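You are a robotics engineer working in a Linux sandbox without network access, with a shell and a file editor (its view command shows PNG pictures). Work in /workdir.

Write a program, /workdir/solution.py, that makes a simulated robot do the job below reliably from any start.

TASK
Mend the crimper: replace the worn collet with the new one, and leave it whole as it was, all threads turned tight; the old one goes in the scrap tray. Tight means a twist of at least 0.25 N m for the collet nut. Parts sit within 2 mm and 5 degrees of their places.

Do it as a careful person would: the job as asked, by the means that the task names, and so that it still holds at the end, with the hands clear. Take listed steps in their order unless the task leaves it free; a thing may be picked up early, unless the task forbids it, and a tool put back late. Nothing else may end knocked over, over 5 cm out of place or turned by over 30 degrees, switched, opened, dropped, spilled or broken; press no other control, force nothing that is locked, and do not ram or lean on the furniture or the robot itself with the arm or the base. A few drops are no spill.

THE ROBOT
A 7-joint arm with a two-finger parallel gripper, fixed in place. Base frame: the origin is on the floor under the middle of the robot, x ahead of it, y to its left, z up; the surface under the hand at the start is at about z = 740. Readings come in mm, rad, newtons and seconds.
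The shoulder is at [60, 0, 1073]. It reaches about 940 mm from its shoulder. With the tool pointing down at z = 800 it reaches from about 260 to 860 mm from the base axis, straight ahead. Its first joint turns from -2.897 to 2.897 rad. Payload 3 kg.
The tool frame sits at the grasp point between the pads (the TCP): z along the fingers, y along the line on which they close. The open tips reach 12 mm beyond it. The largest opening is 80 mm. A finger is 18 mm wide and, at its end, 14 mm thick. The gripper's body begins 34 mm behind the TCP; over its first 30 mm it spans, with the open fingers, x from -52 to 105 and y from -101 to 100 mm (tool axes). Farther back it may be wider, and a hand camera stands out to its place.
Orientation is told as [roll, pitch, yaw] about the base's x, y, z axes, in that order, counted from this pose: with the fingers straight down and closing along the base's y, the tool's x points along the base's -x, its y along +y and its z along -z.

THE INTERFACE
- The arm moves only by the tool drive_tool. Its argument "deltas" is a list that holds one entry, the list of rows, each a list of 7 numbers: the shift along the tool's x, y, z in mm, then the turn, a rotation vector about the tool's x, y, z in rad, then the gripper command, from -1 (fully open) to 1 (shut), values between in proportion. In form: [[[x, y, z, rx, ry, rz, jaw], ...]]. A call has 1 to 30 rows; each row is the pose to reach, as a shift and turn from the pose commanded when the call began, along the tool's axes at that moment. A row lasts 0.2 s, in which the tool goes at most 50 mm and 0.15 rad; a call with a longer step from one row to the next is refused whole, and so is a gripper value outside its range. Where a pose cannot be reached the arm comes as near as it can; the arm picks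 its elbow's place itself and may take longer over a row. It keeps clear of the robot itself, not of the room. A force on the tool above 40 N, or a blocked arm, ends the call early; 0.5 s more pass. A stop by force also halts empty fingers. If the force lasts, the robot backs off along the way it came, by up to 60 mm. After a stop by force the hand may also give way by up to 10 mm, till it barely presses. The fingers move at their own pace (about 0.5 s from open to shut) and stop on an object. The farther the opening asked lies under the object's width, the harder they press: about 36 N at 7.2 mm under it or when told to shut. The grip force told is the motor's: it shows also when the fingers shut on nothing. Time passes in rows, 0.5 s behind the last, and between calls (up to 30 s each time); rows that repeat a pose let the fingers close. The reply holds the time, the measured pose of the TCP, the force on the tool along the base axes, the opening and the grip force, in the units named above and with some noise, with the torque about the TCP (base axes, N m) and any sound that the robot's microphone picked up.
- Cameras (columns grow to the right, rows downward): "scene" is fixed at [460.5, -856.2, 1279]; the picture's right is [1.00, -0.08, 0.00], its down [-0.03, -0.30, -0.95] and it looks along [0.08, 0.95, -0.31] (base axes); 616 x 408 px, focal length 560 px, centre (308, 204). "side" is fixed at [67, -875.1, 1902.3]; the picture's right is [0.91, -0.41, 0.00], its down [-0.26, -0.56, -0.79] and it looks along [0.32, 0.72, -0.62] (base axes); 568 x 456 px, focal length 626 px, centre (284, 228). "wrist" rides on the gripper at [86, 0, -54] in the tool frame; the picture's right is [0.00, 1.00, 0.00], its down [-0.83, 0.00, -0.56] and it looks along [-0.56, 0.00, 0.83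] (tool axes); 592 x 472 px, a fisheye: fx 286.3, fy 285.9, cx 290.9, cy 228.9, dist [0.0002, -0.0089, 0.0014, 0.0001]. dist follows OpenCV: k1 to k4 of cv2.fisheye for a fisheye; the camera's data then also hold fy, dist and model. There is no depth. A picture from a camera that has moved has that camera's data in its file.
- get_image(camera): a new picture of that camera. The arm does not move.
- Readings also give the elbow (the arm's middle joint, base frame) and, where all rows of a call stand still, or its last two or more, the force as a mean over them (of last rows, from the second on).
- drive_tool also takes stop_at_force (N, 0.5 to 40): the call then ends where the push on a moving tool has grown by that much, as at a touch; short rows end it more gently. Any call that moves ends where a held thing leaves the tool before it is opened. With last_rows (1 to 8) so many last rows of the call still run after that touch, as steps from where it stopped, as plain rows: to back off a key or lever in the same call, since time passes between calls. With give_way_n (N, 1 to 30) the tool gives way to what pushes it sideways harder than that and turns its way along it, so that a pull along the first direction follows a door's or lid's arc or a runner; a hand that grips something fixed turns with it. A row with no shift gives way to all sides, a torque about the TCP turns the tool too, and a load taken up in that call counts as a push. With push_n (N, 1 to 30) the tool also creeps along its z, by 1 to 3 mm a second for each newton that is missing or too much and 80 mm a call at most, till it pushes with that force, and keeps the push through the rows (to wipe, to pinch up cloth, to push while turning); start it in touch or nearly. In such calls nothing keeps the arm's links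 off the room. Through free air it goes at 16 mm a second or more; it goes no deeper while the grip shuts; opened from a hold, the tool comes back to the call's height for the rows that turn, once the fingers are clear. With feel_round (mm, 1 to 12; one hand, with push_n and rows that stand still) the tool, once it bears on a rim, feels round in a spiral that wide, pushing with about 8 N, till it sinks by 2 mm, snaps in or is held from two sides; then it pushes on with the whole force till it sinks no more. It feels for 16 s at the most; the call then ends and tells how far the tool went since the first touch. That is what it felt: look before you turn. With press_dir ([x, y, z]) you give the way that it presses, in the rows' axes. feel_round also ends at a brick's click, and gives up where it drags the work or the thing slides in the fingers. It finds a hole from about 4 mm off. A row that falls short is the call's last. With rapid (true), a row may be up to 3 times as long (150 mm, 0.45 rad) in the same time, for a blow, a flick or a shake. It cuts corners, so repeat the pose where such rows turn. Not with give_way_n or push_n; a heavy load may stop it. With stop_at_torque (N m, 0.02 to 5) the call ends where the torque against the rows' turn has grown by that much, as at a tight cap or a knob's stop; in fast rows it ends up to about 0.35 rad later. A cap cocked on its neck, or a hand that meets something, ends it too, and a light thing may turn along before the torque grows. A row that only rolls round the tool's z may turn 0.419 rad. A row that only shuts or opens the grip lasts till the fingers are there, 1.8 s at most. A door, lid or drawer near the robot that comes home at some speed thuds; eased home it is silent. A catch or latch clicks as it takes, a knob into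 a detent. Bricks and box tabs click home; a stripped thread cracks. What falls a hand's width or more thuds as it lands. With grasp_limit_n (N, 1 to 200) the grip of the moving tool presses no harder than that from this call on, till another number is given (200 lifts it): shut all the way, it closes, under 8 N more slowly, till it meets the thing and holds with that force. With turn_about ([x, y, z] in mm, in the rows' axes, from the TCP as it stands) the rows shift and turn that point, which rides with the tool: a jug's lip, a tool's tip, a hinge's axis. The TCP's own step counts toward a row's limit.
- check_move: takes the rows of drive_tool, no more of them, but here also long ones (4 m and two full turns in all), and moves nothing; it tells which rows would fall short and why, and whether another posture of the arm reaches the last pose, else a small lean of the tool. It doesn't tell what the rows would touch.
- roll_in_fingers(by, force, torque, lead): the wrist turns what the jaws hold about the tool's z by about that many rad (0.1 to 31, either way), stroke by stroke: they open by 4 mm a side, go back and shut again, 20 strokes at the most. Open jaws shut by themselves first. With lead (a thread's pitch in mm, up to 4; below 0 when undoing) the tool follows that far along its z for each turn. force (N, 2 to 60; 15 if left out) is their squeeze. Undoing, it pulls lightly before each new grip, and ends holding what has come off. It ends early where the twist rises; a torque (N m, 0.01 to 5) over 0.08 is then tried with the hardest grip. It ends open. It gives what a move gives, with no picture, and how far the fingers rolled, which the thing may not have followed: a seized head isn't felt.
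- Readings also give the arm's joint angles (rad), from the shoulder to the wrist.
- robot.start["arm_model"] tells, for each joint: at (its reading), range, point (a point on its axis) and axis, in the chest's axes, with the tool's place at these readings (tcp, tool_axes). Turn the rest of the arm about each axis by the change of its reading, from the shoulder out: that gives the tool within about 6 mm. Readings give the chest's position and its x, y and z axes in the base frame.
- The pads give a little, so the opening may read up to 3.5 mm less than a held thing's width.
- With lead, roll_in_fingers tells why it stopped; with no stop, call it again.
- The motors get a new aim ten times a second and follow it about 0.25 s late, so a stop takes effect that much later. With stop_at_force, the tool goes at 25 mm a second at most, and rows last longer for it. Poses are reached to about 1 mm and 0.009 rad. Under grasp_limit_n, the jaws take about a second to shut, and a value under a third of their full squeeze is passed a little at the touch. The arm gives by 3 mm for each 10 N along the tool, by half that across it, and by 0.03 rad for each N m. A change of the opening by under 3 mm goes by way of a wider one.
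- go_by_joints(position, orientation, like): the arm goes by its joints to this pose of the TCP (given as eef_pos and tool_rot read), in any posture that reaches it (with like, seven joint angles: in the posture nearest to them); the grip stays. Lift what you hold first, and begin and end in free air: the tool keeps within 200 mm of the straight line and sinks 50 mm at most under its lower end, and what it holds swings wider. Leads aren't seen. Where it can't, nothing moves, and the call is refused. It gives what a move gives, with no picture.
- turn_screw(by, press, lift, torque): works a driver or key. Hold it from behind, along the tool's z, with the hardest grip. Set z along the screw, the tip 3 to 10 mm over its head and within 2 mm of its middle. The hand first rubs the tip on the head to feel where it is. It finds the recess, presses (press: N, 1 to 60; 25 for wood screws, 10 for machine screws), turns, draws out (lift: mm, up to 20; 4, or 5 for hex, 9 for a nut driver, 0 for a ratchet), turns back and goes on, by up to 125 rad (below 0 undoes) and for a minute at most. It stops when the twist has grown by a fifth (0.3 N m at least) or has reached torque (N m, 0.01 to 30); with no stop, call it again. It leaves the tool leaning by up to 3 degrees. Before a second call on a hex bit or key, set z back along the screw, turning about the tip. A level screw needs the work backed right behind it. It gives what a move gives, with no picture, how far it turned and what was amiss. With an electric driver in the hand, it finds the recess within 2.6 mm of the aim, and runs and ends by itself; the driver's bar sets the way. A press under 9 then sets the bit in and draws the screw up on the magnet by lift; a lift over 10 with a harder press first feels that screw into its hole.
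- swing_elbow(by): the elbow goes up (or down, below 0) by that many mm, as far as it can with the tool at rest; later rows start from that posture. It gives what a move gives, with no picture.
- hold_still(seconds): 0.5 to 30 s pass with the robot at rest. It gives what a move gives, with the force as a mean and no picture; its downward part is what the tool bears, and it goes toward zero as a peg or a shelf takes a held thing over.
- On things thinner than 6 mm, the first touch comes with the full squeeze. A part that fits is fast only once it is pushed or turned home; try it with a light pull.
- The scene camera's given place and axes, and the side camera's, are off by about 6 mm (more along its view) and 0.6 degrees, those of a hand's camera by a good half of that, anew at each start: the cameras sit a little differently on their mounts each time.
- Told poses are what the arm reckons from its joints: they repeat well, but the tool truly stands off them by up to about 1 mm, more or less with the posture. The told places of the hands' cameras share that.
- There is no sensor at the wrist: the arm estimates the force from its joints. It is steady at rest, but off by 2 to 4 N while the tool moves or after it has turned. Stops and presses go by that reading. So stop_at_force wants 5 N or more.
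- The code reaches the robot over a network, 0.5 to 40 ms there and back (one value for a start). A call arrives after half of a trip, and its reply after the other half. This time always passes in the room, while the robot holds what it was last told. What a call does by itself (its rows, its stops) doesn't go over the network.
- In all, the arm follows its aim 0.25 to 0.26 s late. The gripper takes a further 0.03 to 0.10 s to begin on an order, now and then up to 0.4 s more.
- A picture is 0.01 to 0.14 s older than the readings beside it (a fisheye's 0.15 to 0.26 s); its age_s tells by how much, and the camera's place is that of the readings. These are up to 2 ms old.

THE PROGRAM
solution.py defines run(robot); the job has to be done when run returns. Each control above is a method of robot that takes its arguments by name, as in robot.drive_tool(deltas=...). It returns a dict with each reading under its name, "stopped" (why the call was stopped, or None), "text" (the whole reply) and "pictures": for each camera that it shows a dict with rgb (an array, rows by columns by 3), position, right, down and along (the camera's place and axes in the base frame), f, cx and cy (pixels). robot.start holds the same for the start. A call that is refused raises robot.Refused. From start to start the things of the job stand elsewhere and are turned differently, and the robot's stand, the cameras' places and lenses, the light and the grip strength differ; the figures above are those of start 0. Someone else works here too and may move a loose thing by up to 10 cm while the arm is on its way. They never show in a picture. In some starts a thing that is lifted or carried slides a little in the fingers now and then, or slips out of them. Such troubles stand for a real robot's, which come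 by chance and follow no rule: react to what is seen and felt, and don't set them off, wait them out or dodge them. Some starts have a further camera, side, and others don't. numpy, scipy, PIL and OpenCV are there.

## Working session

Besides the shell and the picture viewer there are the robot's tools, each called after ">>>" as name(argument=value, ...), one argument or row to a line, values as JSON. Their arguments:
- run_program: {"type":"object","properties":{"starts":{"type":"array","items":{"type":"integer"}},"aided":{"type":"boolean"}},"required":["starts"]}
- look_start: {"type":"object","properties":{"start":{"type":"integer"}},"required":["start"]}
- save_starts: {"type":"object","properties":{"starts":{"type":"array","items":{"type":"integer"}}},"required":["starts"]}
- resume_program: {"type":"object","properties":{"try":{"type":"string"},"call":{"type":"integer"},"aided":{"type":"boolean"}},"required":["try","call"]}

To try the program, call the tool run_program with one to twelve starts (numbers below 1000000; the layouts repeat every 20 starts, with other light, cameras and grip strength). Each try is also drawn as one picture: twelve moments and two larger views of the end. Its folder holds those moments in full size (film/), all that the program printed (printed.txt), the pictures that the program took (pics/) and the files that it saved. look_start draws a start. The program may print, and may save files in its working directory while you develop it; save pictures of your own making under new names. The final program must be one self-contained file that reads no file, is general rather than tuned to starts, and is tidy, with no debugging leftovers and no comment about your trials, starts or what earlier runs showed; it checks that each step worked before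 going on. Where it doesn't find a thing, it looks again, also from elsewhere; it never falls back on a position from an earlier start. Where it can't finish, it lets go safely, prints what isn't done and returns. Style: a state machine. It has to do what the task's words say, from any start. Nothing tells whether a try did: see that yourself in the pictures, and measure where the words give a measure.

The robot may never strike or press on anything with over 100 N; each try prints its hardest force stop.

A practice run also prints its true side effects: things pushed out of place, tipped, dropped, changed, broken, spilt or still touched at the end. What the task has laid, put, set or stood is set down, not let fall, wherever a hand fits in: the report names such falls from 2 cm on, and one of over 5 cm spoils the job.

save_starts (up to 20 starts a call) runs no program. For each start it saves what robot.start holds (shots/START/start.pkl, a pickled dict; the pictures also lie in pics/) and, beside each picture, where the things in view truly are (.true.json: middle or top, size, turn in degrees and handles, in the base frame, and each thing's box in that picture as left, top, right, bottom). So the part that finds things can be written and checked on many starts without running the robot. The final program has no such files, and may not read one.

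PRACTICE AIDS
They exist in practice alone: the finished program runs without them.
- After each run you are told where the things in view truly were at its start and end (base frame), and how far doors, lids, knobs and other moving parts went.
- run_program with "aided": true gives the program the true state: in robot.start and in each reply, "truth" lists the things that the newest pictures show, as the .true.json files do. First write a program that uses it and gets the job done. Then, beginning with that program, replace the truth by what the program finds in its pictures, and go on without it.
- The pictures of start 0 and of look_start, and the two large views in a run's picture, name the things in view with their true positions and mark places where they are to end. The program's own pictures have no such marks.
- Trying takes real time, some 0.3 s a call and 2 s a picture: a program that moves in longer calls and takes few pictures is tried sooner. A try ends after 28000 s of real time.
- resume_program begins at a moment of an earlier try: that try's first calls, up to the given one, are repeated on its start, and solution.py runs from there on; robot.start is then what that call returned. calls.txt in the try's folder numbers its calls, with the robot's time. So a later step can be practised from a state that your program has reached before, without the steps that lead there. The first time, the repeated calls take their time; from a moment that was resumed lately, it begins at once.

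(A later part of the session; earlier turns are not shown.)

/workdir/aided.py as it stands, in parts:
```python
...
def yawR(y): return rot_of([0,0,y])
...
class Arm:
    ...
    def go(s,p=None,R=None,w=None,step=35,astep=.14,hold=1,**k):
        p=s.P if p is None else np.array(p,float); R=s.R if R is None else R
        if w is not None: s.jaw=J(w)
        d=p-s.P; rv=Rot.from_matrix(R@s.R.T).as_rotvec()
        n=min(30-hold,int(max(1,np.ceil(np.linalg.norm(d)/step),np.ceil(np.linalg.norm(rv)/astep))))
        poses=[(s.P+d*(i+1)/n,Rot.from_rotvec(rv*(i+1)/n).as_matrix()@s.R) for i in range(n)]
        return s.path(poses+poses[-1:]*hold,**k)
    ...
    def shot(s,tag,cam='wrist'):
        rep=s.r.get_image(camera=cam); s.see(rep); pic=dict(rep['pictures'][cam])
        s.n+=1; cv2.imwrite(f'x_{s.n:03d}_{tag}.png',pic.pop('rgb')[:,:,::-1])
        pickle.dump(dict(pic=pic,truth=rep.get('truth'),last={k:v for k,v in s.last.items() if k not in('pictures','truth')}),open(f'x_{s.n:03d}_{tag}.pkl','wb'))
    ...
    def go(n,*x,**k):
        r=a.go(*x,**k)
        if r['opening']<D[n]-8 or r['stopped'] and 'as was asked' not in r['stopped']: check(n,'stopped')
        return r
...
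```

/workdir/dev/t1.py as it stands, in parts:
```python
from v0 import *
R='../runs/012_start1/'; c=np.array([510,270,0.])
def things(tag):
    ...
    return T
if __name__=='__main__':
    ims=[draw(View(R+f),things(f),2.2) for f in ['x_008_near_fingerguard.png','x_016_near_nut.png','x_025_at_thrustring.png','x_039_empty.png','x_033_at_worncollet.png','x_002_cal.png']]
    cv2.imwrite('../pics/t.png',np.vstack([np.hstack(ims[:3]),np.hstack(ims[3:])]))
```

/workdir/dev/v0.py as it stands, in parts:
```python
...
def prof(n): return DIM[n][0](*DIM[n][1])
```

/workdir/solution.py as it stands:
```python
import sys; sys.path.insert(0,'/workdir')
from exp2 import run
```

```bash
cd /workdir; cut -c1-190 runs/014_start1/printed.txt | head -75
```

```text
   t 8.4 p [509.6, 269.6, 896.7] r [-0.002, 0.0, 0.0] F [-2.5, 0.5, -1.0] T [0.07, -0.34, -0.11] o 58.3 g 26.5 pop 
off after 9 p [0.1 0.3 8.6] yaw 1.30 Tz -0.14 F [0.66, -2.3, -0.84] o 42.5 ([510.0, 270.0, 833.0], 171.0, 0) 
--- offset (0, 0) 0
touch p [0.  0.1 5.4] yaw 1.30 Tz 0.13 F None o 42.5 ([510.0, 270.0, 830.0], 171.0, 0) 
press p [0.  0.1 5.4] yaw 1.30 Tz 0.21 F [-4.21, -1.4, 2.12] o 42.5 ([510.0, 270.0, 830.0], 171.0, 0) 
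 turn p [0.1 0.1 5.2] yaw 0.65 Tz 0.48 F [-4.45, -4.42, 3.65] o 42.5 ([510.0, 270.0, 830.0], 134.0, 0) 
 turn p [0.2 0.  5.1] yaw 0.00 Tz 0.34 F [-5.92, -1.89, 3.47] o 42.5 ([510.0, 270.0, 829.0], 97.0, 0) 
 turn p [ 0.2 -0.1  4.9] yaw -0.65 Tz 0.39 F [-6.15, 0.77, 1.75] o 42.5 ([510.0, 270.0, 829.0], 60.0, 0) 
 turn p [ 0.  -0.5  4.8] yaw -1.30 Tz 0.72 F [-7.2, 1.51, 2.59] o 42.5 ([510.0, 270.0, 829.0], 23.0, 0) 
pull p [ 0.  -0.5  4.8] yaw -1.30 Tz 0.61 F [-4.67, 2.83, -10.78] o 42.5 ([510.0, 270.0, 829.0], 23.0, 0) 
back p [0.3 0.4 9.1] yaw 1.60 Tz 0.02 F [-1.07, 1.13, -2.3] o 42.5 ([510.0, 270.0, 833.0], -171.0, 0) 
--- offset (1, 0) 0
touch p [0.1 0.3 6.5] yaw 1.30 Tz 0.32 F None o 42.4 ([510.0, 270.0, 830.0], 173.0, 0) 
press p [0.1 0.3 6.5] yaw 1.30 Tz 0.31 F [-4.36, -2.27, 3.76] o 42.4 ([510.0, 270.0, 830.0], 173.0, 0) 
 turn p [0.6 0.1 6.3] yaw 0.65 Tz 0.32 F [-6.31, 0.4, 4.66] o 42.4 ([510.0, 270.0, 830.0], 136.0, 0) 
 turn p [ 0.7 -0.4  6. ] yaw 0.00 Tz 0.38 F [-4.38, -1.58, 2.94] o 42.4 ([510.0, 270.0, 829.0], 98.0, 0) 
 turn p [ 0.6 -0.9  5.9] yaw -0.65 Tz 0.39 F [-4.83, -0.03, 2.79] o 42.4 ([510.0, 270.0, 829.0], 61.0, 0) 
 turn p [ 0.  -0.8  5.6] yaw -1.30 Tz 0.5 F [-9.24, -1.3, 3.91] o 42.4 ([510.0, 270.0, 829.0], 24.0, 0) 
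pull p [ 0.  -0.8  5.7] yaw -1.30 Tz 0.46 F [-5.05, 1.38, -8.51] o 42.4 ([510.0, 270.0, 829.0], 24.0, 0) 
back p [1.8 0.7 9.9] yaw 1.60 Tz -0.18 F [1.72, -0.41, -0.02] o 42.4 ([512.0, 270.0, 833.0], -170.0, 0) 
--- offset (0, 1.5) 0
touch p [0.3 1.2 6.4] yaw 1.30 Tz 0.14 F None o 42.1 ([510.0, 270.0, 830.0], 175.0, 0) 
press p [0.3 1.2 6.4] yaw 1.30 Tz 0.11 F [-2.66, -0.88, 3.26] o 42.1 ([510.0, 270.0, 830.0], 175.0, 0) 
 turn p [1.2 0.7 6.1] yaw 0.65 Tz 0.04 F [0.46, -2.4, 2.21] o 42.1 ([510.0, 270.0, 830.0], 138.0, 0) 
 turn p [ 1.5 -0.4  5.8] yaw -0.01 Tz 0.26 F [0.58, -3.92, 0.82] o 42.1 ([510.0, 270.0, 829.0], 100.0, 0) 
 turn p [ 1.2 -1.1  5.8] yaw -0.65 Tz 0.43 F [1.48, -3.98, 1.81] o 42.1 ([510.0, 270.0, 829.0], 63.0, 0) 
 turn p [ 0.3 -1.8  5.9] yaw -1.30 Tz 0.57 F [-1.98, -4.18, 2.58] o 42.1 ([510.0, 270.0, 829.0], 26.0, 0) 
pull p [ 0.3 -1.8  5.9] yaw -1.30 Tz 0.7 F [1.69, -1.21, -9.45] o 42.1 ([510.0, 270.0, 829.0], 26.0, 0) 
back p [ 0.2  1.6 10.8] yaw 1.60 Tz -0.2 F [0.86, -2.11, -2.39] o 42.1 ([510.0, 270.0, 834.0], -168.0, 0) 
--- offset (-2, 0) 0
touch p [0.1 0.5 7.1] yaw 1.30 Tz 0.0 F None o 42.1 ([510.0, 270.0, 830.0], 176.0, 0) 
press p [0.1 0.5 7.1] yaw 1.30 Tz -0.02 F [2.37, 2.01, 1.02] o 42.1 ([510.0, 270.0, 830.0], 176.0, 0) 
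 turn p [0.4 0.2 6.9] yaw 0.65 Tz 0.31 F [1.5, -0.88, 2.48] o 42.1 ([510.0, 270.0, 830.0], 139.0, 0) 
 turn p [ 0.6 -0.1  6.8] yaw -0.00 Tz 0.25 F [2.3, 0.13, 1.28] o 42.1 ([510.0, 270.0, 829.0], 101.0, 0) 
 turn p [ 0.4 -0.5  6.6] yaw -0.66 Tz 0.22 F [1.23, 2.67, 0.51] o 42.1 ([510.0, 270.0, 829.0], 64.0, 0) 
 turn p [ 0.2 -0.9  6.5] yaw -1.30 Tz 0.58 F [4.11, 3.7, 0.19] o 42.1 ([510.0, 270.0, 829.0], 27.0, 0) 
pull p [ 0.2 -0.9  6.5] yaw -1.30 Tz 0.47 F [4.78, 3.66, -8.85] o 42.1 ([510.0, 270.0, 829.0], 27.0, 0) 
back p [-1.6  0.3 11.4] yaw 1.60 Tz -0.1 F [0.03, 0.38, -2.92] o 42.1 ([509.0, 270.0, 834.0], -167.0, 1) 
--- offset (0, 0) 0.04
touch p [0.2 0.2 8.5] yaw 1.30 Tz 0.22 F None o 42.1 ([510.0, 270.0, 830.0], 176.0, 0) 
press p [0.2 0.2 8.5] yaw 1.30 Tz 0.21 F [-3.09, 3.37, 0.77] o 42.1 ([510.0, 270.0, 830.0], 176.0, 0) 
 turn p [0.5 0.  8.3] yaw 0.65 Tz 0.27 F [-2.53, 2.08, 0.97] o 42.1 ([510.0, 270.0, 830.0], 139.0, 0) 
 turn p [ 0.6 -0.3  8. ] yaw -0.00 Tz 0.43 F [-0.57, 7.3, 3.56] o 42.2 ([510.0, 270.0, 829.0], 101.0, 0) 
 turn p [ 0.4 -0.5  7.7] yaw -0.65 Tz 0.41 F [-2.11, 8.27, 2.77] o 42.2 ([510.0, 270.0, 829.0], 64.0, 0) 
 turn p [ 0.1 -0.8  7.4] yaw -1.30 Tz 0.54 F [-1.16, 6.85, 2.6] o 42.1 ([510.0, 270.0, 829.0], 27.0, 0) 
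pull p [ 0.1 -0.8  7.4] yaw -1.30 Tz 0.48 F [2.14, 9.02, -10.4] o 42.1 ([510.0, 270.0, 829.0], 27.0, 0) 
back p [ 0.2 -0.2 12.1] yaw 1.60 Tz -0.03 F [-0.17, 0.82, -2.83] o 42.1 ([510.0, 269.0, 834.0], -166.0, 1) 
--- offset (0, 0) 0.08
touch p [ 0.  -0.1  9.4] yaw 1.30 Tz 0.0 F None o 42.1 ([510.0, 270.0, 830.0], 176.0, 0) 
press p [ 0.  -0.1  9.4] yaw 1.30 Tz 0.09 F [-2.88, 3.03, 2.44] o 42.1 ([510.0, 270.0, 830.0], 176.0, 0) 
 turn p [ 0.1 -0.3  8.6] yaw 0.65 Tz 0.15 F [-3.28, 5.39, 1.73] o 42.5 ([510.0, 270.0, 830.0], 139.0, 0) 
 turn p [ 0.2 -0.5  8.2] yaw 0.00 Tz 0.34 F [0.12, 7.79, 0.5] o 42.7 ([510.0, 270.0, 829.0], 101.0, 0) 
 turn p [ 0.2 -0.7  7.9] yaw -0.65 Tz 0.4 F [-4.07, 7.45, -0.17] o 42.7 ([510.0, 270.0, 829.0], 63.0, 0) 
 turn p [ 0.1 -0.9  7.9] yaw -1.30 Tz 0.48 F [-5.24, 8.28, 0.17] o 42.2 ([510.0, 270.0, 829.0], 26.0, 0) 
pull p [ 0.  -0.9  7.9] yaw -1.30 Tz 0.6 F [-1.8, 10.16, -9.31] o 42.2 ([510.0, 270.0, 829.0], 26.0, 0) 
back p [ 0.2 -1.5 12.3] yaw 1.60 Tz -0.18 F [-0.27, 0.37, -2.14] o 42.2 ([510.0, 269.0, 834.0], -166.0, 1) 
touch p [0.2 0.8 9.1] yaw 1.30 Tz 0.01 F None o 42.1 ([510.0, 271.0, 831.0], 176.0, 4) 
stroke p [ 0.  -0.3  8. ] yaw -1.30 Tz 0.49 F [-5.96, 3.58, 5.86] o 42.0 ([510.0, 270.0, 830.0], 27.0, 0) 
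stroke p [ 0.2 -0.9  5.9] yaw -1.31 Tz 0.26 F [-2.49, 2.28, 2.45] o 42.8 ([510.0, 270.0, 829.0], -123.0, 0) 
stroke p [ 0.1 -0.6  5.7] yaw -1.31 Tz 0.33 F [-0.63, -1.07, 1.11] o 42.6 ([510.0, 270.0, 828.0], 88.0, 0) 
stroke p [ 0.2 -1.3  4.8] yaw -1.31 Tz 0.36 F [-1.24, 0.94, 2.55] o 42.2 ([510.0, 270.0, 828.0], -62.0, 0) 
stroke p [ 0.  -0.9  4.3] yaw -1.31 Tz 0.45 F [-3.67, 1.56, 0.08] o 42.8 ([510.0, 270.0, 827.0], 148.0, 0) 
stroke p [ 0.2 -0.8  3.2] yaw -1.31 Tz 0.38 F [-1.21, -0.6, 2.78] o 42.5 ([510.0, 270.0, 826.0], -1.0, 0) 
stroke p [ 0.  -0.6  3.1] yaw -1.30 Tz 0.33 F [-1.51, 0.95, 1.51] o 42.4 ([510.0, 270.0, 826.0], -150.0, 0) 
before roll p [0.4 0.3 3. ] yaw -0.00 Tz 0.18 F None o 57.8 ([510.0, 270.0, 826.0], -151.0, 0) 
time_s: 341.9
eef_pos: [510.0, 269.9, 830.4]
tool_rot: [0.0, 0.012, 0.894]
force: [-0.1, 1.0, 0.9]
mean force: [-0.1, 1.08, 0.93]
wrist_torque: [-0.22, -0.12, -0.08]
opening: 65.2
grip_force: 0.1
joint angles: [0.595, 0.358, -0.051, 2.302, 0.028, 0.494, -0.372]
elbow: [218.0, 102.0, 1340.1]
```

```bash
cd /workdir/dev; cat > v1.py <<'E'
import numpy as np, cv2, pickle, glob
from scipy.spatial.transform import Rotation as Rot
from scipy.optimize import least_squares
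np.set_printoptions(precision=2,suppress=True,linewidth=200)
R0=np.diag([-1.,1.,-1.]); UP=np.array([0,0,1.])
def rot_of(rpy): return Rot.from_euler('xyz',rpy).as_matrix()@R0
def unit(v): return v/np.linalg.norm(v,axis=-1,keepdims=True)
MOUNT=np.array([[0,1,0],[-.8271,0,-.5621],[-.5621,0,.8271]])
class View:
    def __init__(s,f,use_eef=False):
        d=pickle.load(open(f[:-4]+'.pkl','rb')); s.f=f; s.pic=p=d['pic']; s.last=d['last']; s.truth={t['name']:t for t in d['truth'] or []}
        s.rgb=cv2.imread(f[:-4]+'.png')[:,:,::-1]
        s.img=cv2.GaussianBlur(np.sqrt(s.rgb.astype(np.float32)+6),(0,0),.7)
        s.M0=np.array([p['right'],p['down'],p['along']]); s.C0=np.array(p['position'])
        s.R=Rot.from_matrix(s.M0.T@MOUNT).as_matrix(); s.P=np.array(s.last['eef_pos']); s.w=s.last['opening']
        if use_eef: s.R=rot_of(s.last['tool_rot']); s.M0=MOUNT@s.R.T; s.C0=s.P+s.R@[86.4,0,-54]
        s.mount(np.zeros(6))
    def mount(s,c):
        s.C=s.C0+s.R@c[:3]; s.M=cv2.Rodrigues(c[3:]/200)[0]@s.M0
    def project(s,X):
        q=(X-s.C)@s.M.T; r=np.hypot(q[...,0],q[...,1])+1e-9; t=np.arctan2(r,q[...,2]); k=s.pic['dist']; t2=t*t
        g=t*(1+t2*(k[0]+t2*(k[1]+t2*(k[2]+t2*k[3]))))/r
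        return np.stack([q[...,0]*g*s.pic['f']+s.pic['cx'],q[...,1]*g*s.pic['fy']+s.pic['cy']],-1)
    def back(s,uv,z):
        a=(np.array(uv,float)-[s.pic['cx'],s.pic['cy']])/[s.pic['f'],s.pic['fy']]; td=np.linalg.norm(a,axis=-1,keepdims=True); t=td.copy(); k=s.pic['dist']
        for _ in range(5): t2=t*t; t=td/(1+t2*(k[0]+t2*(k[1]+t2*(k[2]+t2*k[3]))))
        d=np.concatenate([a/td*np.sin(t),np.cos(t)],-1)@s.M
        return s.C+d*((z-s.C[2])/d[...,2:])
    def behind_hand(s,X):
        a=(X-s.P)@s.R; d=(s.C-s.P)@s.R-a; hid=np.zeros(len(X),bool); h=s.w/2
        boxes=[((-52,-110,-120),(24,110,-34))]
        for lo,hi in [((-10,h+.5,-10),(10,h+16,13)),((-13,h+5,-36),(13,h+29,-7))]:
            boxes+=[(lo,hi),((lo[0],-hi[1],lo[2]),(hi[0],-lo[1],hi[2]))]
        for lo,hi in boxes:
            t0=(lo-a)/(d+1e-9); t1=(hi-a)/(d+1e-9); n=np.minimum(t0,t1).max(1); f=np.maximum(t0,t1).min(1); hid|=(n<f)&(f>0)
        return hid
def frame(a):
    x=unit(np.array([a[1]*.1-a[2],a[2]*.3-a[0]*.1,a[0]-a[1]*.3])); return np.array([x,[a[1]*x[2]-a[2]*x[1],a[2]*x[0]-a[0]*x[2],a[0]*x[1]-a[1]*x[0]],a]).T
class Body:
    def __init__(s,shape,foot,axis=UP): s.shape=shape; s.foot=np.array(foot,float); s.axis=np.array(axis,float)
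    def hides(s,X,C):
        F=frame(s.axis); a=(X-s.foot)@F; d=(C-X)@F; hid=np.zeros(len(X),bool)
        A=d[:,0]**2+d[:,1]**2+1e-9; B=(a[:,0]*d[:,0]+a[:,1]*d[:,1])/A; Q=(a[:,0]**2+a[:,1]**2)/A
        for r,z0,z1 in s.shape['drums']:
            D=B*B-Q+(r-.1)**2/A; h=np.sqrt(np.maximum(D,0)); t0=(z0+.1-a[:,2])/(d[:,2]+1e-9); t1=(z1-.1-a[:,2])/(d[:,2]+1e-9)
            hid|=np.maximum(np.maximum(-B-h,np.minimum(t0,t1)),0)<np.minimum(h-B,np.maximum(t0,t1))
        return hid
    def outline(s,C):
        """rows of (kind, index, fraction, angle)"""
        c=(C-s.foot)@frame(s.axis); rc=np.hypot(c[0],c[1]); ac=np.arctan2(c[1],c[0]); out=[]
        for i,(r,z) in enumerate(s.shape['rims']):
            n=int(20+r*2.5); out+=[(0,i,0,ac+2*np.pi*j/n) for j in range(n)]
        for i,(r,z0,z1) in enumerate(s.shape['drums']):
            n=int((z1-z0-2)/1.5)
            if rc>r: out+=[(1,i,(j+1)/(n+1),ac+sg*np.arccos(r/rc)) for j in range(n) for sg in(-1,1)]
        return np.array(out)
    def points(s,o):
        side=o[:,0]>0; i=o[:,1].astype(int); rz=np.zeros((len(o),2)); rz[~side]=np.array(s.shape['rims'])[i[~side]]
        d=np.array(s.shape['drums'])[i[side]]; rz[side]=np.c_[d[:,0],d[:,1]+(d[:,2]-d[:,1])*o[side,2]]
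        cs,sn=np.cos(o[:,3]),np.sin(o[:,3]); F=frame(s.axis)
        return np.c_[rz[:,0]*cs,rz[:,0]*sn,rz[:,1]]@F.T+s.foot, np.where(side[:,None],UP,np.c_[-sn,cs,0*cs])@F.T
def seen(v,b,others):
    o=b.outline(v.C); X,T=b.points(o); uv=v.project(X)
    ok=~v.behind_hand(X)&(np.hypot(*(uv-[296,236]).T)<300)&(uv>6).all(1)&(uv<[586,466]).all(1)
    for t in others: ok&=~t.hides(X,v.C)
    return o[ok]
def search(v,X,T,reach):
    uv=v.project(X); t=v.project(X+T*.1)-uv; t/=np.linalg.norm(t,axis=1,keepdims=True); n=t[:,::-1]*[1,-1]
    s=np.arange(-reach-1,reach+1.01,.5); prof=0
    for k in(-1.2,0,1.2):
        g=(uv[:,None]+t[:,None]*k+n[:,None]*s[:,None]).astype(np.float32); prof=prof+cv2.remap(v.img,g[...,0],g[...,1],cv2.INTER_CUBIC)/3
    g=np.linalg.norm(prof[:,2:]-prof[:,:-2],axis=2); s=s[1:-1]
    peak=(g[:,1:-1]>=g[:,2:])&(g[:,1:-1]>g[:,:-2]); sc=np.sqrt(g[:,1:-1])*peak*np.exp(-.5*(s[1:-1]/reach*1.3)**2); j=sc.argmax(1)+1; i=np.arange(len(j))
    a,b,c=g[i,j-1],g[i,j],g[i,j+1]; d=s[j]+.25*(a-c)/np.minimum(a-2*b+c,-1e-6)
    w=np.clip((b-.15)/.5,0,1)*(sc.max(1)>0)
    return uv+n*np.clip(d,-reach,reach)[:,None],n,w
def draw(v,things,s=3,box=(145,80,435,420)):
    im=cv2.resize((255*(v.rgb[box[1]:box[3],box[0]:box[2],::-1]/255.)**.7).astype(np.uint8),None,fx=s,fy=s,interpolation=cv2.INTER_CUBIC)
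    for t in things:
        o=seen(v,t,things)
        for (u,w),k in zip(v.project(t.points(o)[0]),o[:,0]): cv2.circle(im,(int((u-box[0]+.5)*s),int((w-box[1]+.5)*s)),1,(0,0,255) if k else (0,255,0),-1)
    return im
def guard(R,H,rt,zc,h): return dict(drums=[(R,0,zc),(rt,zc,H)],rims=[(R,0),(R,zc),(rt,H),(h,H)])
def nut(R,H,rt,zc,h): return dict(drums=[(R,0,zc),(rt,zc,H)],rims=[(R,0),(R,zc),(rt,H),(h,H)])
def ring(R,H,h): return dict(drums=[(R,0,H)],rims=[(R,0),(R,H),(h,H)])
def collet(R,S,r,H,h): return dict(drums=[(R,0,S),(r,S,H)],rims=[(R,0),(R,S),(r,H),(h,H)])
def body(R,Z,rb,zb,rs,zs,h): return dict(drums=[(R,Z-3,Z),(rb,Z,zb),(rs,zs-7,zs)],rims=[(R,Z),(rb,Z),(rb,zb),(rs,zs),(h,zs)])
DIM=dict(guard=(guard,[29.5,58,27.5,56,9]),nut=(nut,[21.5,33,20,31.5,8]),ring=(ring,[15,12,8]),collet=(collet,[10,24,7,38,4]),body=(body,[55,50,25,60,15.5,75,10.6]))
def shape(n): return DIM[n][0](*DIM[n][1])
def gauss_newton(f,x,scale,prior,x0,iters=3):
    for _ in range(iters):
        r,w=f(x); Jm=np.array([(f(x+e*1e-3)[0]-r)/1e-3 for e in np.eye(len(x))]).T
        ww=w/(1+(r/scale)**2)
        H=Jm.T@(Jm*ww[:,None])+np.diag(prior); x=x-np.linalg.solve(H,Jm.T@(ww*r)+prior*(x-x0))
    f(x); return x,H
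E
cat > t2.py <<'E'
from v1 import *
import sys
def cal(R,c,use_eef,tags=('top','cal','hover_fingerguard','near_fingerguard')):
    fs=[f for f in sorted(glob.glob(R+'x_00*.png')) if f.split('/')[-1][6:-4] in tags]
    V=[View(f,use_eef) for f in fs]; G=Body(shape('guard'),[*c,790]); B=Body(shape('body'),[*c,740]); T=[G,B]
    def put(x):
        for v in V: v.mount(x[:6])
        G.foot=np.array([*(c+x[6:8]),790+x[8]]); B.foot=G.foot-[0,0,50]
    x=x0=np.zeros(9); prior=np.array([1/9]*3+[1/2]*3+[1e-3,1e-3,100])
    for reach in(14,10,6,4,2.5,2,2):
        put(x); E=[]
        for v in V:
            for b in T:
                o=seen(v,b,T); E.append((v,b,o,*search(v,*b.points(o),reach)))
        def f(x):
            put(x); return np.concatenate([((v.project(b.points(o)[0])-uv)*n).sum(1) for v,b,o,uv,n,w in E]),np.concatenate([e[-1] for e in E])
        x,H=gauss_newton(f,x,reach/4,prior,x0)
    r,w=f(x); print(R,use_eef,x,'med res %.3f'%np.median(abs(r[w>.5])))
    return x,V,T
if __name__=='__main__':
  for R,c in [('012_start0',(610,320)),('012_start2',(560,370)),('012_start3',(610,320)),('012_start1',(510,270))]:
    for u in(True,False): x,V,T=cal('../runs/'+R+'/',np.array(c,float),u)
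  ims=[draw(v,T,2.2) for v in V[1:4]+V[5:]]
  cv2.imwrite('../pics/t.png',np.vstack([np.hstack(ims[:3]),np.hstack(ims[3:6])]))
E
time python3 t2.py
```

```text
../runs/012_start0/ True [-0.4  -1.66  0.97  1.24 -0.89 -0.48 -0.71 -0.72  0.01] med res 0.418
../runs/012_start0/ False [-0.51 -1.89  0.78  1.17 -1.18 -0.24 -0.99 -1.25  0.01] med res 0.457
../runs/012_start2/ True [-1.51 -2.13  1.72  0.51 -0.11  0.58 -0.1   0.04  0.  ] med res 0.444
../runs/012_start2/ False [-1.84 -2.02  1.65  0.4  -0.06  0.98  0.55  0.29  0.  ] med res 0.445
../runs/012_start3/ True [ 3.17  3.73 -7.63  0.32  1.68 -0.33  0.19  0.7  -0.01] med res 0.435
../runs/012_start3/ False [ 3.06  3.64 -7.93  0.18  1.63 -0.14 -0.2   0.79 -0.01] med res 0.413
../runs/012_start1/ True [-5.07 -1.69  1.5   1.35  0.33 -0.03 -0.36  0.07  0.  ] med res 0.464
../runs/012_start1/ False [-5.63 -1.86  1.27  1.4   0.34 -0.29  0.06 -0.21  0.  ] med res 0.445
real	0m7.385s
user	0m7.136s
sys	0m0.178s
```

View /workdir/pics/t.png

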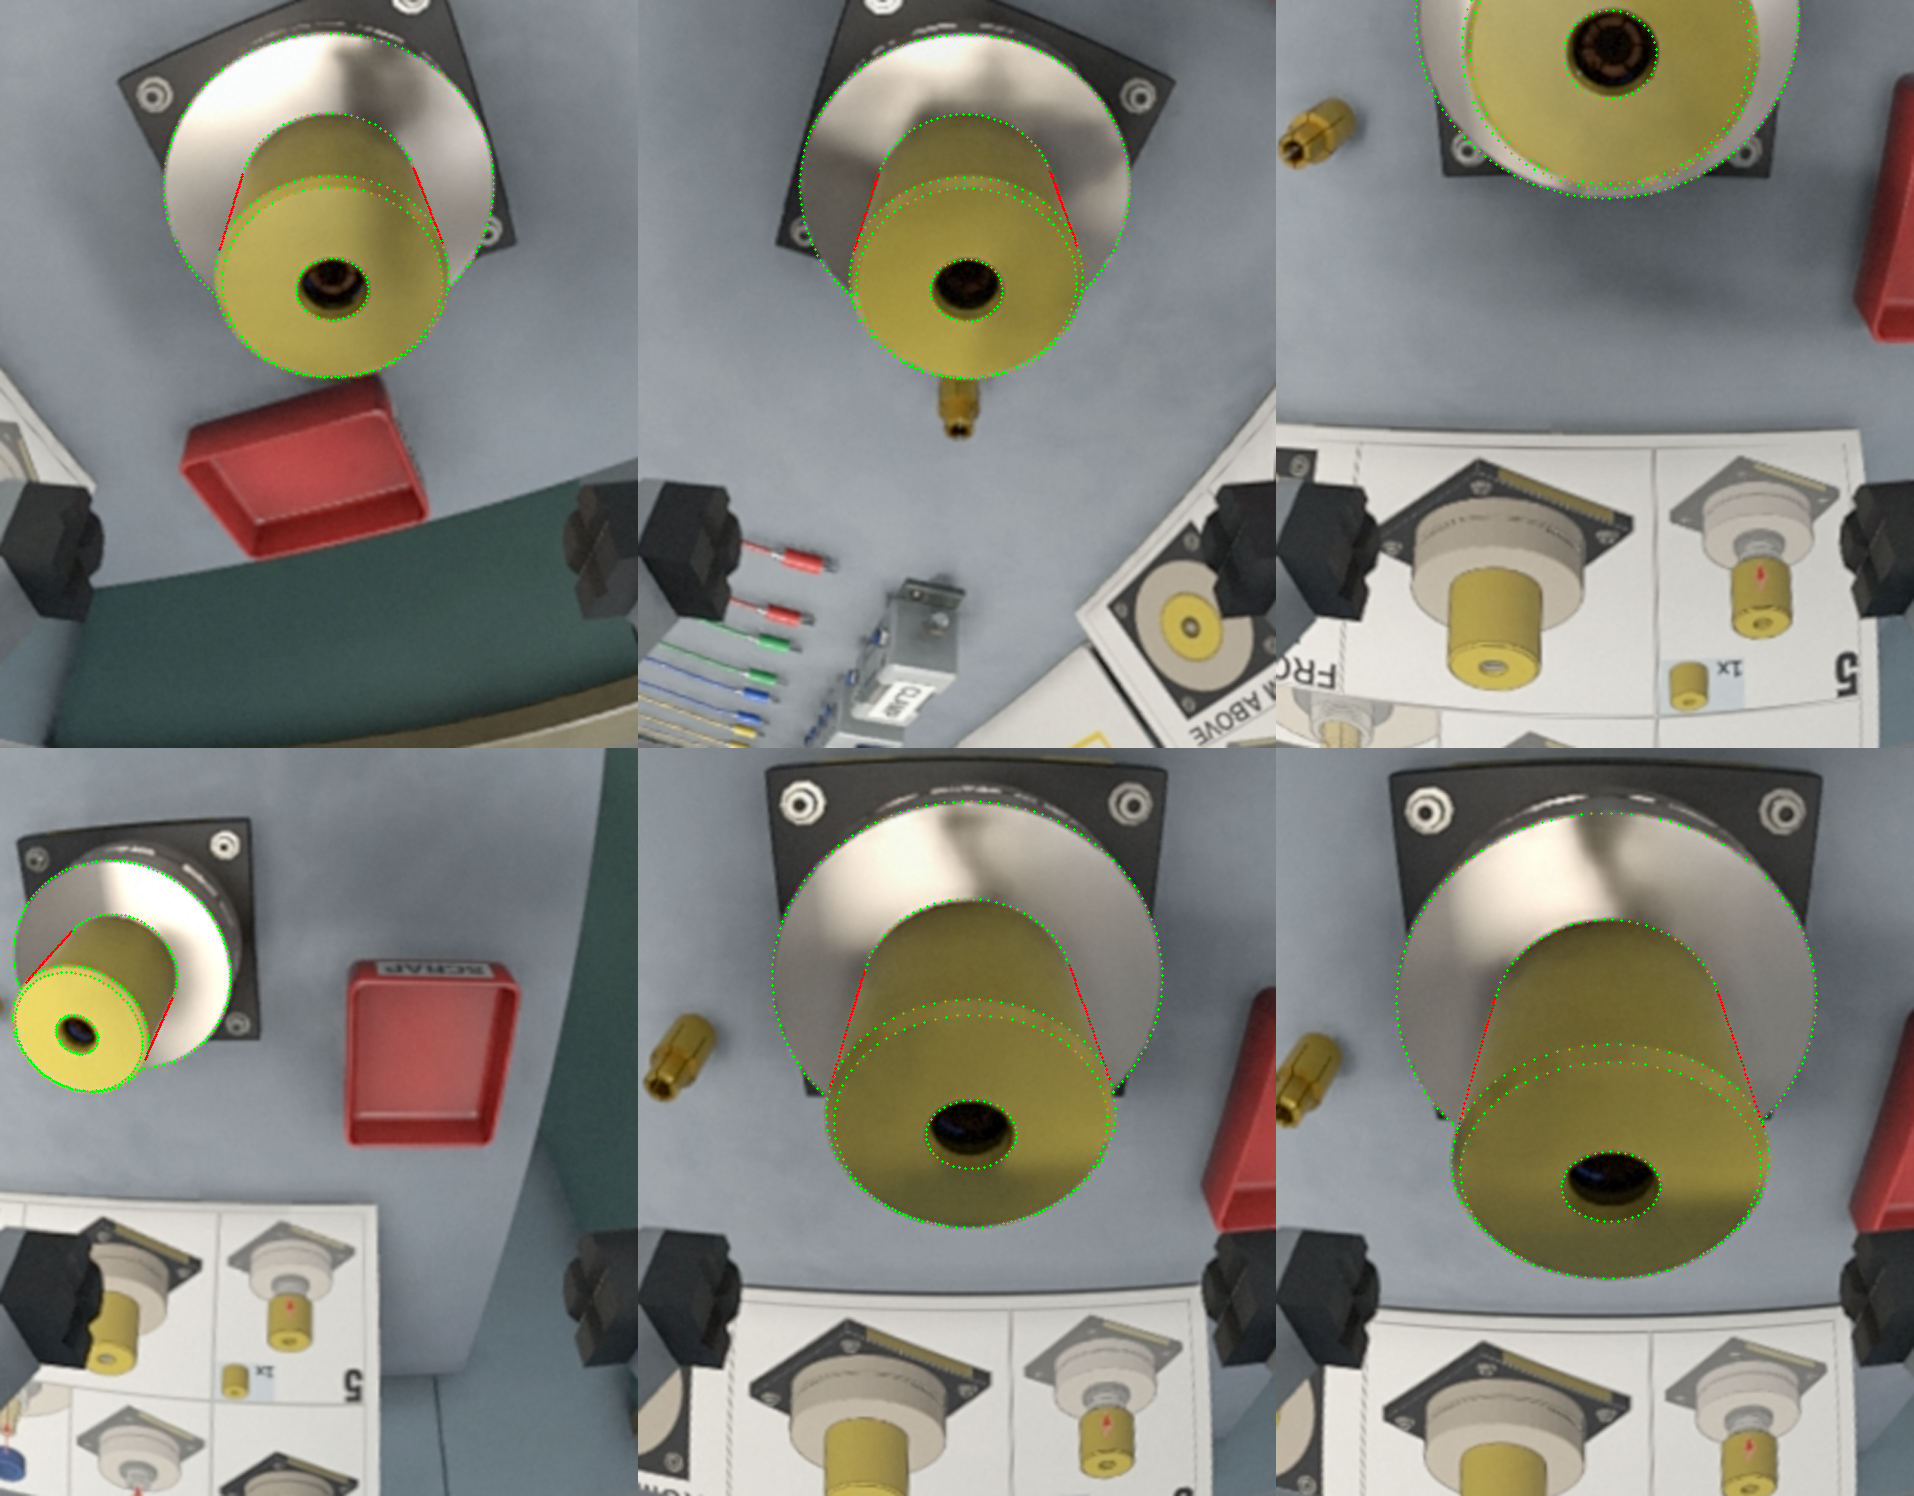

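```bash
cd /workdir/dev; cat > t3.py <<'E'
from t2 import *
for R,c in [('012_start0',(610,320)),('012_start2',(560,370)),('012_start3',(610,320)),('012_start1',(510,270))]:
  for u in (True,False):
    c=np.array(c,float); x,V,T=cal('../runs/'+R+'/',c,u); G,B=T
    d0=np.array(DIM['guard'][1]+DIM['body'][1][:2])
    def put(x):
        for v in V: v.mount(x[:6])
        G.foot=np.array([*(c+x[6:8]),790+x[8]]); B.foot=G.foot-[0,0,50]
        d=d0+x[9:]; G.shape=guard(*d[:5]); B.shape=body(*d[5:],*DIM['body'][1][2:])
    x=np.r_[x,np.zeros(7)]; x0=x*0; prior=np.array([1/9]*3+[1/2]*3+[1e-3,1e-3,100]+[.1]*7)
    for reach in(2.5,2,2,2):
        put(x); E=[]
        for v in V:
            for b in T:
                o=seen(v,b,T); E.append((v,b,o,*search(v,*b.points(o),reach)))
        def f(x):
            put(x); return np.concatenate([((v.project(b.points(o)[0])-uv)*n).sum(1) for v,b,o,uv,n,w in E]),np.concatenate([e[-1] for e in E])
        x,H=gauss_newton(f,x,reach/4,prior,x0)
    r,w=f(x); print('   ',x[:9],d0+x[9:],'med res %.3f'%np.median(abs(r[w>.5])))
    out=[]; res=[]
    for v in V:
        Ev=[e for e in E if e[0] is v]
        def g(y): return np.concatenate([((v.project(b.points(o)[0]+y)-uv)*n).sum(1) for v,b,o,uv,n,w in Ev]),np.concatenate([e[-1] for e in Ev])
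        y,_=gauss_newton(g,np.zeros(3),.5,np.ones(3)*.01,np.zeros(3)); out.append(y); r,w=g(y); res.append(np.median(abs(r[w>.5])))
    print('    per view shift',*out,np.array(res))
E
time python3 t3.py; python3 -c "
import pickle
d=pickle.load(open('../runs/012_start1/x_002_cal.pkl','rb')); print(d['pic'],d['last']['text'])"
```

```text
../runs/012_start0/ True [-0.4  -1.66  0.97  1.24 -0.89 -0.48 -0.71 -0.72  0.01] med res 0.418
    [-0.66 -1.72  0.98  1.07 -0.94 -0.43 -0.75 -0.76  0.01] [29.35 58.32 27.49 55.93  8.78 54.8  49.6 ] med res 0.367
    per view shift [ 0.54 -0.13 -0.96] [-0.25 -0.07  0.12] [-0.22  1.09  0.62] [0.2  0.09 0.46] [-0.71 -0.05  0.89] [ 0.   -0.3   0.04] [ 0.24 -0.36 -0.19] [-0.05  0.03 -0.02] [0.19 0.22 0.22 0.2  0.2  0.17 0.25 0.22]
../runs/012_start0/ False [-0.51 -1.89  0.78  1.17 -1.18 -0.24 -0.99 -1.25  0.01] med res 0.457
    [-1.15 -1.86  1.05  0.82 -1.14 -0.26 -1.03 -1.25  0.01] [29.28 58.28 27.43 55.92  8.74 54.73 49.58] med res 0.400
    per view shift [ 0.28 -0.18 -0.69] [-0.25 -0.04  0.11] [-0.15  0.84  0.48] [0.61 0.13 0.33] [-0.73 -0.01  1.29] [-0.16 -0.13  0.39] [ 0.31 -0.5  -0.37] [-0.01  0.04 -0.07] [0.16 0.22 0.24 0.18 0.19 0.16 0.26 0.25]
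../runs/012_start2/ True [-1.51 -2.13  1.72  0.51 -0.11  0.58 -0.1   0.04  0.  ] med res 0.444
    [-1.88 -2.28  2.21  0.19 -0.2   0.69 -0.09  0.02  0.  ] [29.31 57.85 27.64 55.39  8.51 55.06 48.41] med res 0.362
    per view shift [ 0.35 -0.47 -0.67] [-0.14 -0.2   0.02] [-0.36  0.37  0.66] [ 0.04  0.16 -0.18] [-0.12  0.2   0.39] [-0.09  0.29  0.51] [ 0.2  -0.08 -0.14] [ 0.17  0.02 -0.22] [0.3  0.26 0.27 0.25 0.31 0.24 0.31 0.36]
../runs/012_start2/ False [-1.84 -2.02  1.65  0.4  -0.06  0.98  0.55  0.29  0.  ] med res 0.445
    [-2.12 -2.07  2.13  0.18 -0.11  1.09  0.54  0.33  0.  ] [29.32 57.97 27.69 55.36  8.52 55.05 48.55] med res 0.357
    per view shift [ 0.25 -0.61 -0.54] [ 0.   -0.08  0.11] [-0.11  0.14  0.46] [-0.05  0.14 -0.22] [-0.16  0.12  0.46] [-0.22  0.45  0.47] [ 0.18 -0.18 -0.23] [ 0.13  0.15 -0.22] [0.32 0.26 0.26 0.27 0.32 0.23 0.28 0.33]
../runs/012_start3/ True [ 3.17  3.73 -7.63  0.32  1.68 -0.33  0.19  0.7  -0.01] med res 0.435
    [ 2.85  3.62 -7.13  0.15  1.57 -0.41  0.16  0.72 -0.01] [29.27 58.03 27.65 55.54  8.56 54.86 48.91] med res 0.369
    per view shift [ 0.03 -0.29 -0.52] [-0.09  0.17  0.27] [0.17 0.25 0.19] [-0.19  0.22  0.46] [-0.41 -0.34  0.79] [0.07 0.29 0.51] [ 0.39 -0.5  -0.43] [ 0.43 -0.19 -1.04] [0.2  0.23 0.28 0.2  0.25 0.21 0.34 0.32]
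../runs/012_start3/ False [ 3.06  3.64 -7.93  0.18  1.63 -0.14 -0.2   0.79 -0.01] med res 0.413
    [ 2.71  3.62 -7.57 -0.03  1.66 -0.35 -0.25  0.78 -0.01] [29.26 58.2  27.64 55.71  8.52 54.94 49.12] med res 0.352
    per view shift [ 0.2 -0.3 -0.6] [-0.17  0.01  0.26] [-0.01  0.42  0.4 ] [0.04 0.3  0.37] [-0.3   0.12  0.45] [-0.    0.11  0.54] [ 0.38 -0.56 -0.37] [ 0.31 -0.22 -0.84] [0.18 0.21 0.29 0.17 0.24 0.19 0.36 0.36]
../runs/012_start1/ True [-5.07 -1.69  1.5   1.35  0.33 -0.03 -0.36  0.07  0.  ] med res 0.464
    [-5.38 -1.76  2.35  1.28  0.25 -0.08 -0.35  0.13 -0.  ] [29.27 57.68 27.63 55.16  8.6  54.81 49.02] med res 0.418
    per view shift [ 0.35 -0.7  -0.9 ] [-0.12 -0.01  0.46] [0.11 0.27 0.16] [-0.03  0.33  0.2 ] [-0.5   0.03  0.58] [0.01 0.03 0.22] [ 0.48 -0.44 -0.54] [-0.08 -0.14 -0.22] [0.22 0.2  0.29 0.27 0.22 0.21 0.37 0.4 ]
../runs/012_start1/ False [-5.63 -1.86  1.27  1.4   0.34 -0.29  0.06 -0.21  0.  ] med res 0.445
    [-5.94 -1.92  2.05  1.28  0.27 -0.36  0.05 -0.14 -0.  ] [29.3  57.63 27.63 55.14  8.62 54.83 49.01] med res 0.403
    per view shift [ 0.34 -0.79 -1.1 ] [-0.11  0.03  0.32] [0.1  0.2  0.02] [-0.05  0.4   0.15] [-0.36 -0.01  0.4 ] [ 0.15 -0.02 -0.03] [ 0.42 -0.33 -0.47] [-0.14 -0.14 -0.  ] [0.22 0.23 0.25 0.27 0.23 0.2  0.35 0.39]
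{'position': array([479.6, 188.8, 983.3]), 'right': array([-0.9321,  0.3621,  0.0035]), 'down': array([0.3012, 0.7703, 0.5622]), 'along': array([ 0.2009,  0.525 , -0.827 ]), 'f': 286.3, 'cx': 290.9, 'cy': 228.9, 'fy': 285.9, 'dist': array([ 0.0002, -0.0089,  0.0014,  0.0001]), 'model': 'fisheye', 'age_s': 0.222} time_s: 5.5
eef_pos: [510.6, 270.2, 929.7]
tool_rot: [0.003, 0.0, 1.199]
force: [0.2, -1.7, 0.4]
wrist_torque: [0.57, 0.02, 0.16]
opening: 80.0
grip_force: 0.0
joint angles: [0.887, 0.147, -0.347, 2.295, 0.08, 0.714, -0.717]
elbow: [159.0, 78.0, 1374.0]
joints allow a turn about the tool's z of: [2.793, -2.967]
chest position: [0.2, 0.0, 1073.0]
chest axes: [[1.0, 0.0, 0.0], [0.0, 1.0, 0.0], [0.0, 0.0, 1.0]]
real	0m15.195s
user	0m14.886s
sys	0m0.127s
```

```bash
cd /workdir; cat > exp3.py <<'E'
from aided import *
def run(robot):
    a=Arm(robot); Z=yawR(0)
    c=np.array(a.truth['finger guard']['centre'][:2],float)
    def tilted(y,t): return yawR(y)@Rot.from_rotvec([0,t,0]).as_matrix()
    for dx,dy,z,y,t in [(0,0,1000,0,0),(0,0,900,1.4,0),(0,0,900,-1.4,0),(0,0,900,0,0),(60,0,900,0,0),(0,-70,900,0,0),(0,70,900,0,0),(0,0,900,0,.45),(0,0,900,0,-.35),(0,0,870,0,0)]:
        a.go([c[0]+dx,c[1]+dy,z],tilted(y,t)); a.shot('a'); p=a.p; a.last=robot.hold_still(seconds=1); a.shot('b'); print(p,a.p)
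E
echo "import sys; sys.path.insert(0,'/workdir')
from exp3 import run" > solution.py
```

```text
(no output)
```

>>> run_program(
  starts=[0,1,2,5],
  aided=true,
)

```text
start 0: the program ran to its end; ended at 37 s after 40 calls; force stops 0; side effects: none; picture: runs/015_start0/film.png
truly, at the start (base frame, mm): new collet middle [517.0, 241.0, 759.0], turned 42.0 degrees; collet nut middle [610.0, 320.0, 824.0], turned -90.0 degrees; finger guard middle [610.0, 320.0, 819.0], turned -90.0 degrees; scrap top [643.0, 145.0, 744.0], turned 95.0 degrees; scrap tray middle [643.0, 145.0, 755.0], turned 95.0 degrees
truly, at the end (base frame, mm): new collet middle [517.0, 241.0, 759.0], turned 42.0 degrees; collet nut middle [610.0, 320.0, 824.0], turned -90.0 degrees; finger guard middle [610.0, 320.0, 819.0], turned -90.0 degrees; worn collet middle [610.0, 320.0, 820.0], turned -90.0 degrees; scrap top [643.0, 145.0, 744.0], turned 95.0 degrees; scrap tray middle [643.0, 145.0, 755.0], turned 95.0 degrees; leaflet middle [870.0, 232.0, 873.0], turned -80.0 degrees; red plug middle [609.0, 32.0, 746.0], turned -90.0 degrees; red air hose middle [493.0, -10.0, 743.0]; red plug middle [609.0, -52.0, 746.0], turned -90.0 degrees; green plug middle [609.0, -108.0, 746.0], turned -90.0 degrees
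[610.5 319.3 999.6] [610.2 319.6 999.6]
[610.1 319.8 900.1] [610.1 319.9 900.1]
[609.9 319.9 899.8] [609.9 320.  899.8]
[610.4 319.7 899.6] [610.3 319.9 899.6]
[669.8 320.1 899.3] [669.7 320.  899.3]
[609.8 250.4 900.3] [609.9 250.4 900.3]
[609.3 390.3 899.9] [609.8 389.9 900. ]
[609.6 320.2 900.1] [609.6 320.2 900. ]
[610.  319.9 900.2] [610.1 319.8 900.1]
[609.7 319.9 869.8] [609.8 320.  870. ]

start 1: the program ran to its end; ended at 38 s after 40 calls; force stops 0; side effects: none; picture: runs/015_start1/film.png
truly, at the start (base frame, mm): new collet middle [549.0, 162.0, 759.0], turned -130.0 degrees; collet nut middle [510.0, 270.0, 824.0], turned -90.0 degrees; finger guard middle [510.0, 270.0, 819.0], turned -90.0 degrees; worn collet middle [510.0, 270.0, 820.0], turned -90.0 degrees; scrap top [580.0, 425.0, 744.0], turned -90.0 degrees
truly, at the end (base frame, mm): new collet middle [549.0, 162.0, 759.0], turned -130.0 degrees; collet nut middle [510.0, 270.0, 824.0], turned -90.0 degrees; finger guard middle [510.0, 270.0, 819.0], turned -90.0 degrees; worn collet middle [510.0, 270.0, 820.0], turned -90.0 degrees; scrap top [580.0, 425.0, 744.0], turned -90.0 degrees; scrap tray middle [580.0, 425.0, 755.0], turned -90.0 degrees; leaflet middle [806.0, 194.0, 873.0], turned -90.0 degrees; red plug middle [509.0, -18.0, 746.0], turned -90.0 degrees; red air hose middle [393.0, -60.0, 743.0]; red plug middle [509.0, -102.0, 746.0], turned -90.0 degrees; green plug middle [509.0, -158.0, 746.0], turned -90.0 degrees
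[ 510.3  270.  1000. ] [ 510.   270.2 1000.1]
[510.1 270.2 899.7] [510.1 270.2 899.8]
[510.  270.2 900. ] [510.  270.2 900. ]
[509.8 269.9 899.6] [509.8 269.9 899.6]
[570.1 270.1 899.7] [569.8 270.2 899.6]
[510.1 199.7 899.9] [510.2 199.9 899.9]
[509.8 340.7 899.5] [509.9 340.3 899.6]
[510.  270.3 900.3] [510.  270.3 900.2]
[509.9 269.5 900.1] [510.1 269.9 900.3]
[509.9 269.8 869.5] [510.  269.8 869.7]

start 2: the program ran to its end; ended at 38 s after 40 calls; force stops 0; side effects: none; picture: runs/015_start2/film.png
truly, at the start (base frame, mm): new collet middle [702.0, 270.0, 759.0], turned 87.0 degrees; collet nut middle [560.0, 370.0, 824.0], turned -90.0 degrees; finger guard middle [560.0, 370.0, 819.0], turned -90.0 degrees; worn collet middle [560.0, 370.0, 820.0], turned -90.0 degrees; scrap top [584.0, 217.0, 744.0], turned 10.0 degrees
truly, at the end (base frame, mm): new collet middle [702.0, 270.0, 759.0], turned 87.0 degrees; collet nut middle [560.0, 370.0, 824.0], turned -90.0 degrees; finger guard middle [560.0, 370.0, 819.0], turned -90.0 degrees; worn collet middle [560.0, 370.0, 820.0], turned -90.0 degrees; scrap top [584.0, 217.0, 744.0], turned 10.0 degrees; scrap tray middle [584.0, 217.0, 755.0], turned 10.0 degrees; leaflet middle [853.0, 317.0, 873.0], turned -96.0 degrees; red plug middle [559.0, 82.0, 746.0], turned -90.0 degrees; red air hose middle [443.0, 40.0, 743.0]; red plug middle [559.0, -2.0, 746.0], turned -90.0 degrees; green plug middle [559.0, -58.0, 746.0], turned -90.0 degrees
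[560.2 369.8 999.5] [560.  369.9 999.7]
[560.1 369.7 899.9] [560.  369.9 900. ]
[560.1 369.8 900. ] [560.1 369.9 900. ]
[560.6 369.7 899.9] [560.5 369.8 899.9]
[620.  369.3 899.4] [619.9 369.5 899.7]
[560.1 300.  899.4] [560.1 300.  899.8]
[559.6 440.1 900.1] [559.6 440.  900.1]
[560.  370.1 900.5] [559.9 370.2 900.3]
[559.8 369.8 900.2] [559.8 369.9 900.1]
[559.7 370.6 870. ] [559.7 370.5 870.1]

start 5: the program ran to its end; ended at 39 s after 40 calls; force stops 0; side effects: none; picture: runs/015_start5/film.png
truly, at the start (base frame, mm): new collet middle [681.0, 55.0, 759.0], turned 170.0 degrees; collet nut middle [660.0, 170.0, 824.0], turned -90.0 degrees; finger guard middle [660.0, 170.0, 819.0], turned -90.0 degrees; scrap top [730.0, 325.0, 744.0], turned -90.0 degrees; red air hose middle [543.0, -160.0, 743.0]; green air hose middle [543.0, -300.0, 743.0]; red plug middle [659.0, -118.0, 746.0], turned -90.0 degrees; red plug middle [659.0, -202.0, 746.0], turned -90.0 degrees
truly, at the end (base frame, mm): new collet middle [681.0, 55.0, 759.0], turned 170.0 degrees; collet nut middle [660.0, 170.0, 824.0], turned -90.0 degrees; finger guard middle [660.0, 170.0, 819.0], turned -90.0 degrees; worn collet middle [660.0, 170.0, 820.0], turned -90.0 degrees; scrap top [730.0, 325.0, 744.0], turned -90.0 degrees; scrap tray middle [730.0, 325.0, 755.0], turned -90.0 degrees; leaflet middle [939.0, 91.0, 873.0], turned -89.0 degrees; red plug middle [659.0, -118.0, 746.0], turned -90.0 degrees; red air hose middle [543.0, -160.0, 743.0]; red plug middle [659.0, -202.0, 746.0], turned -90.0 degrees; green plug middle [659.0, -258.0, 746.0], turned -90.0 degrees
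[659.7 170.7 999.8] [ 659.6  170.3 1000.1]
[659.5 170.8 899.6] [659.4 170.5 899.4]
[659.7 169.7 900.1] [659.6 169.8 900.1]
[659.6 169.6 899.9] [659.6 169.7 899.9]
[719.4 169.9 900. ] [719.3 170.  900.1]
[660.  100.  899.8] [659.9 100.2 899.6]
[659.6 240.4 899.7] [659.5 240.3 899.6]
[659.2 169.9 900.1] [659.2 170.1 900. ]
[659.7 170.1 900. ] [659.6 170.1 899.9]
[659.4 170.1 869.3] [659.3 170.5 869.9]
```

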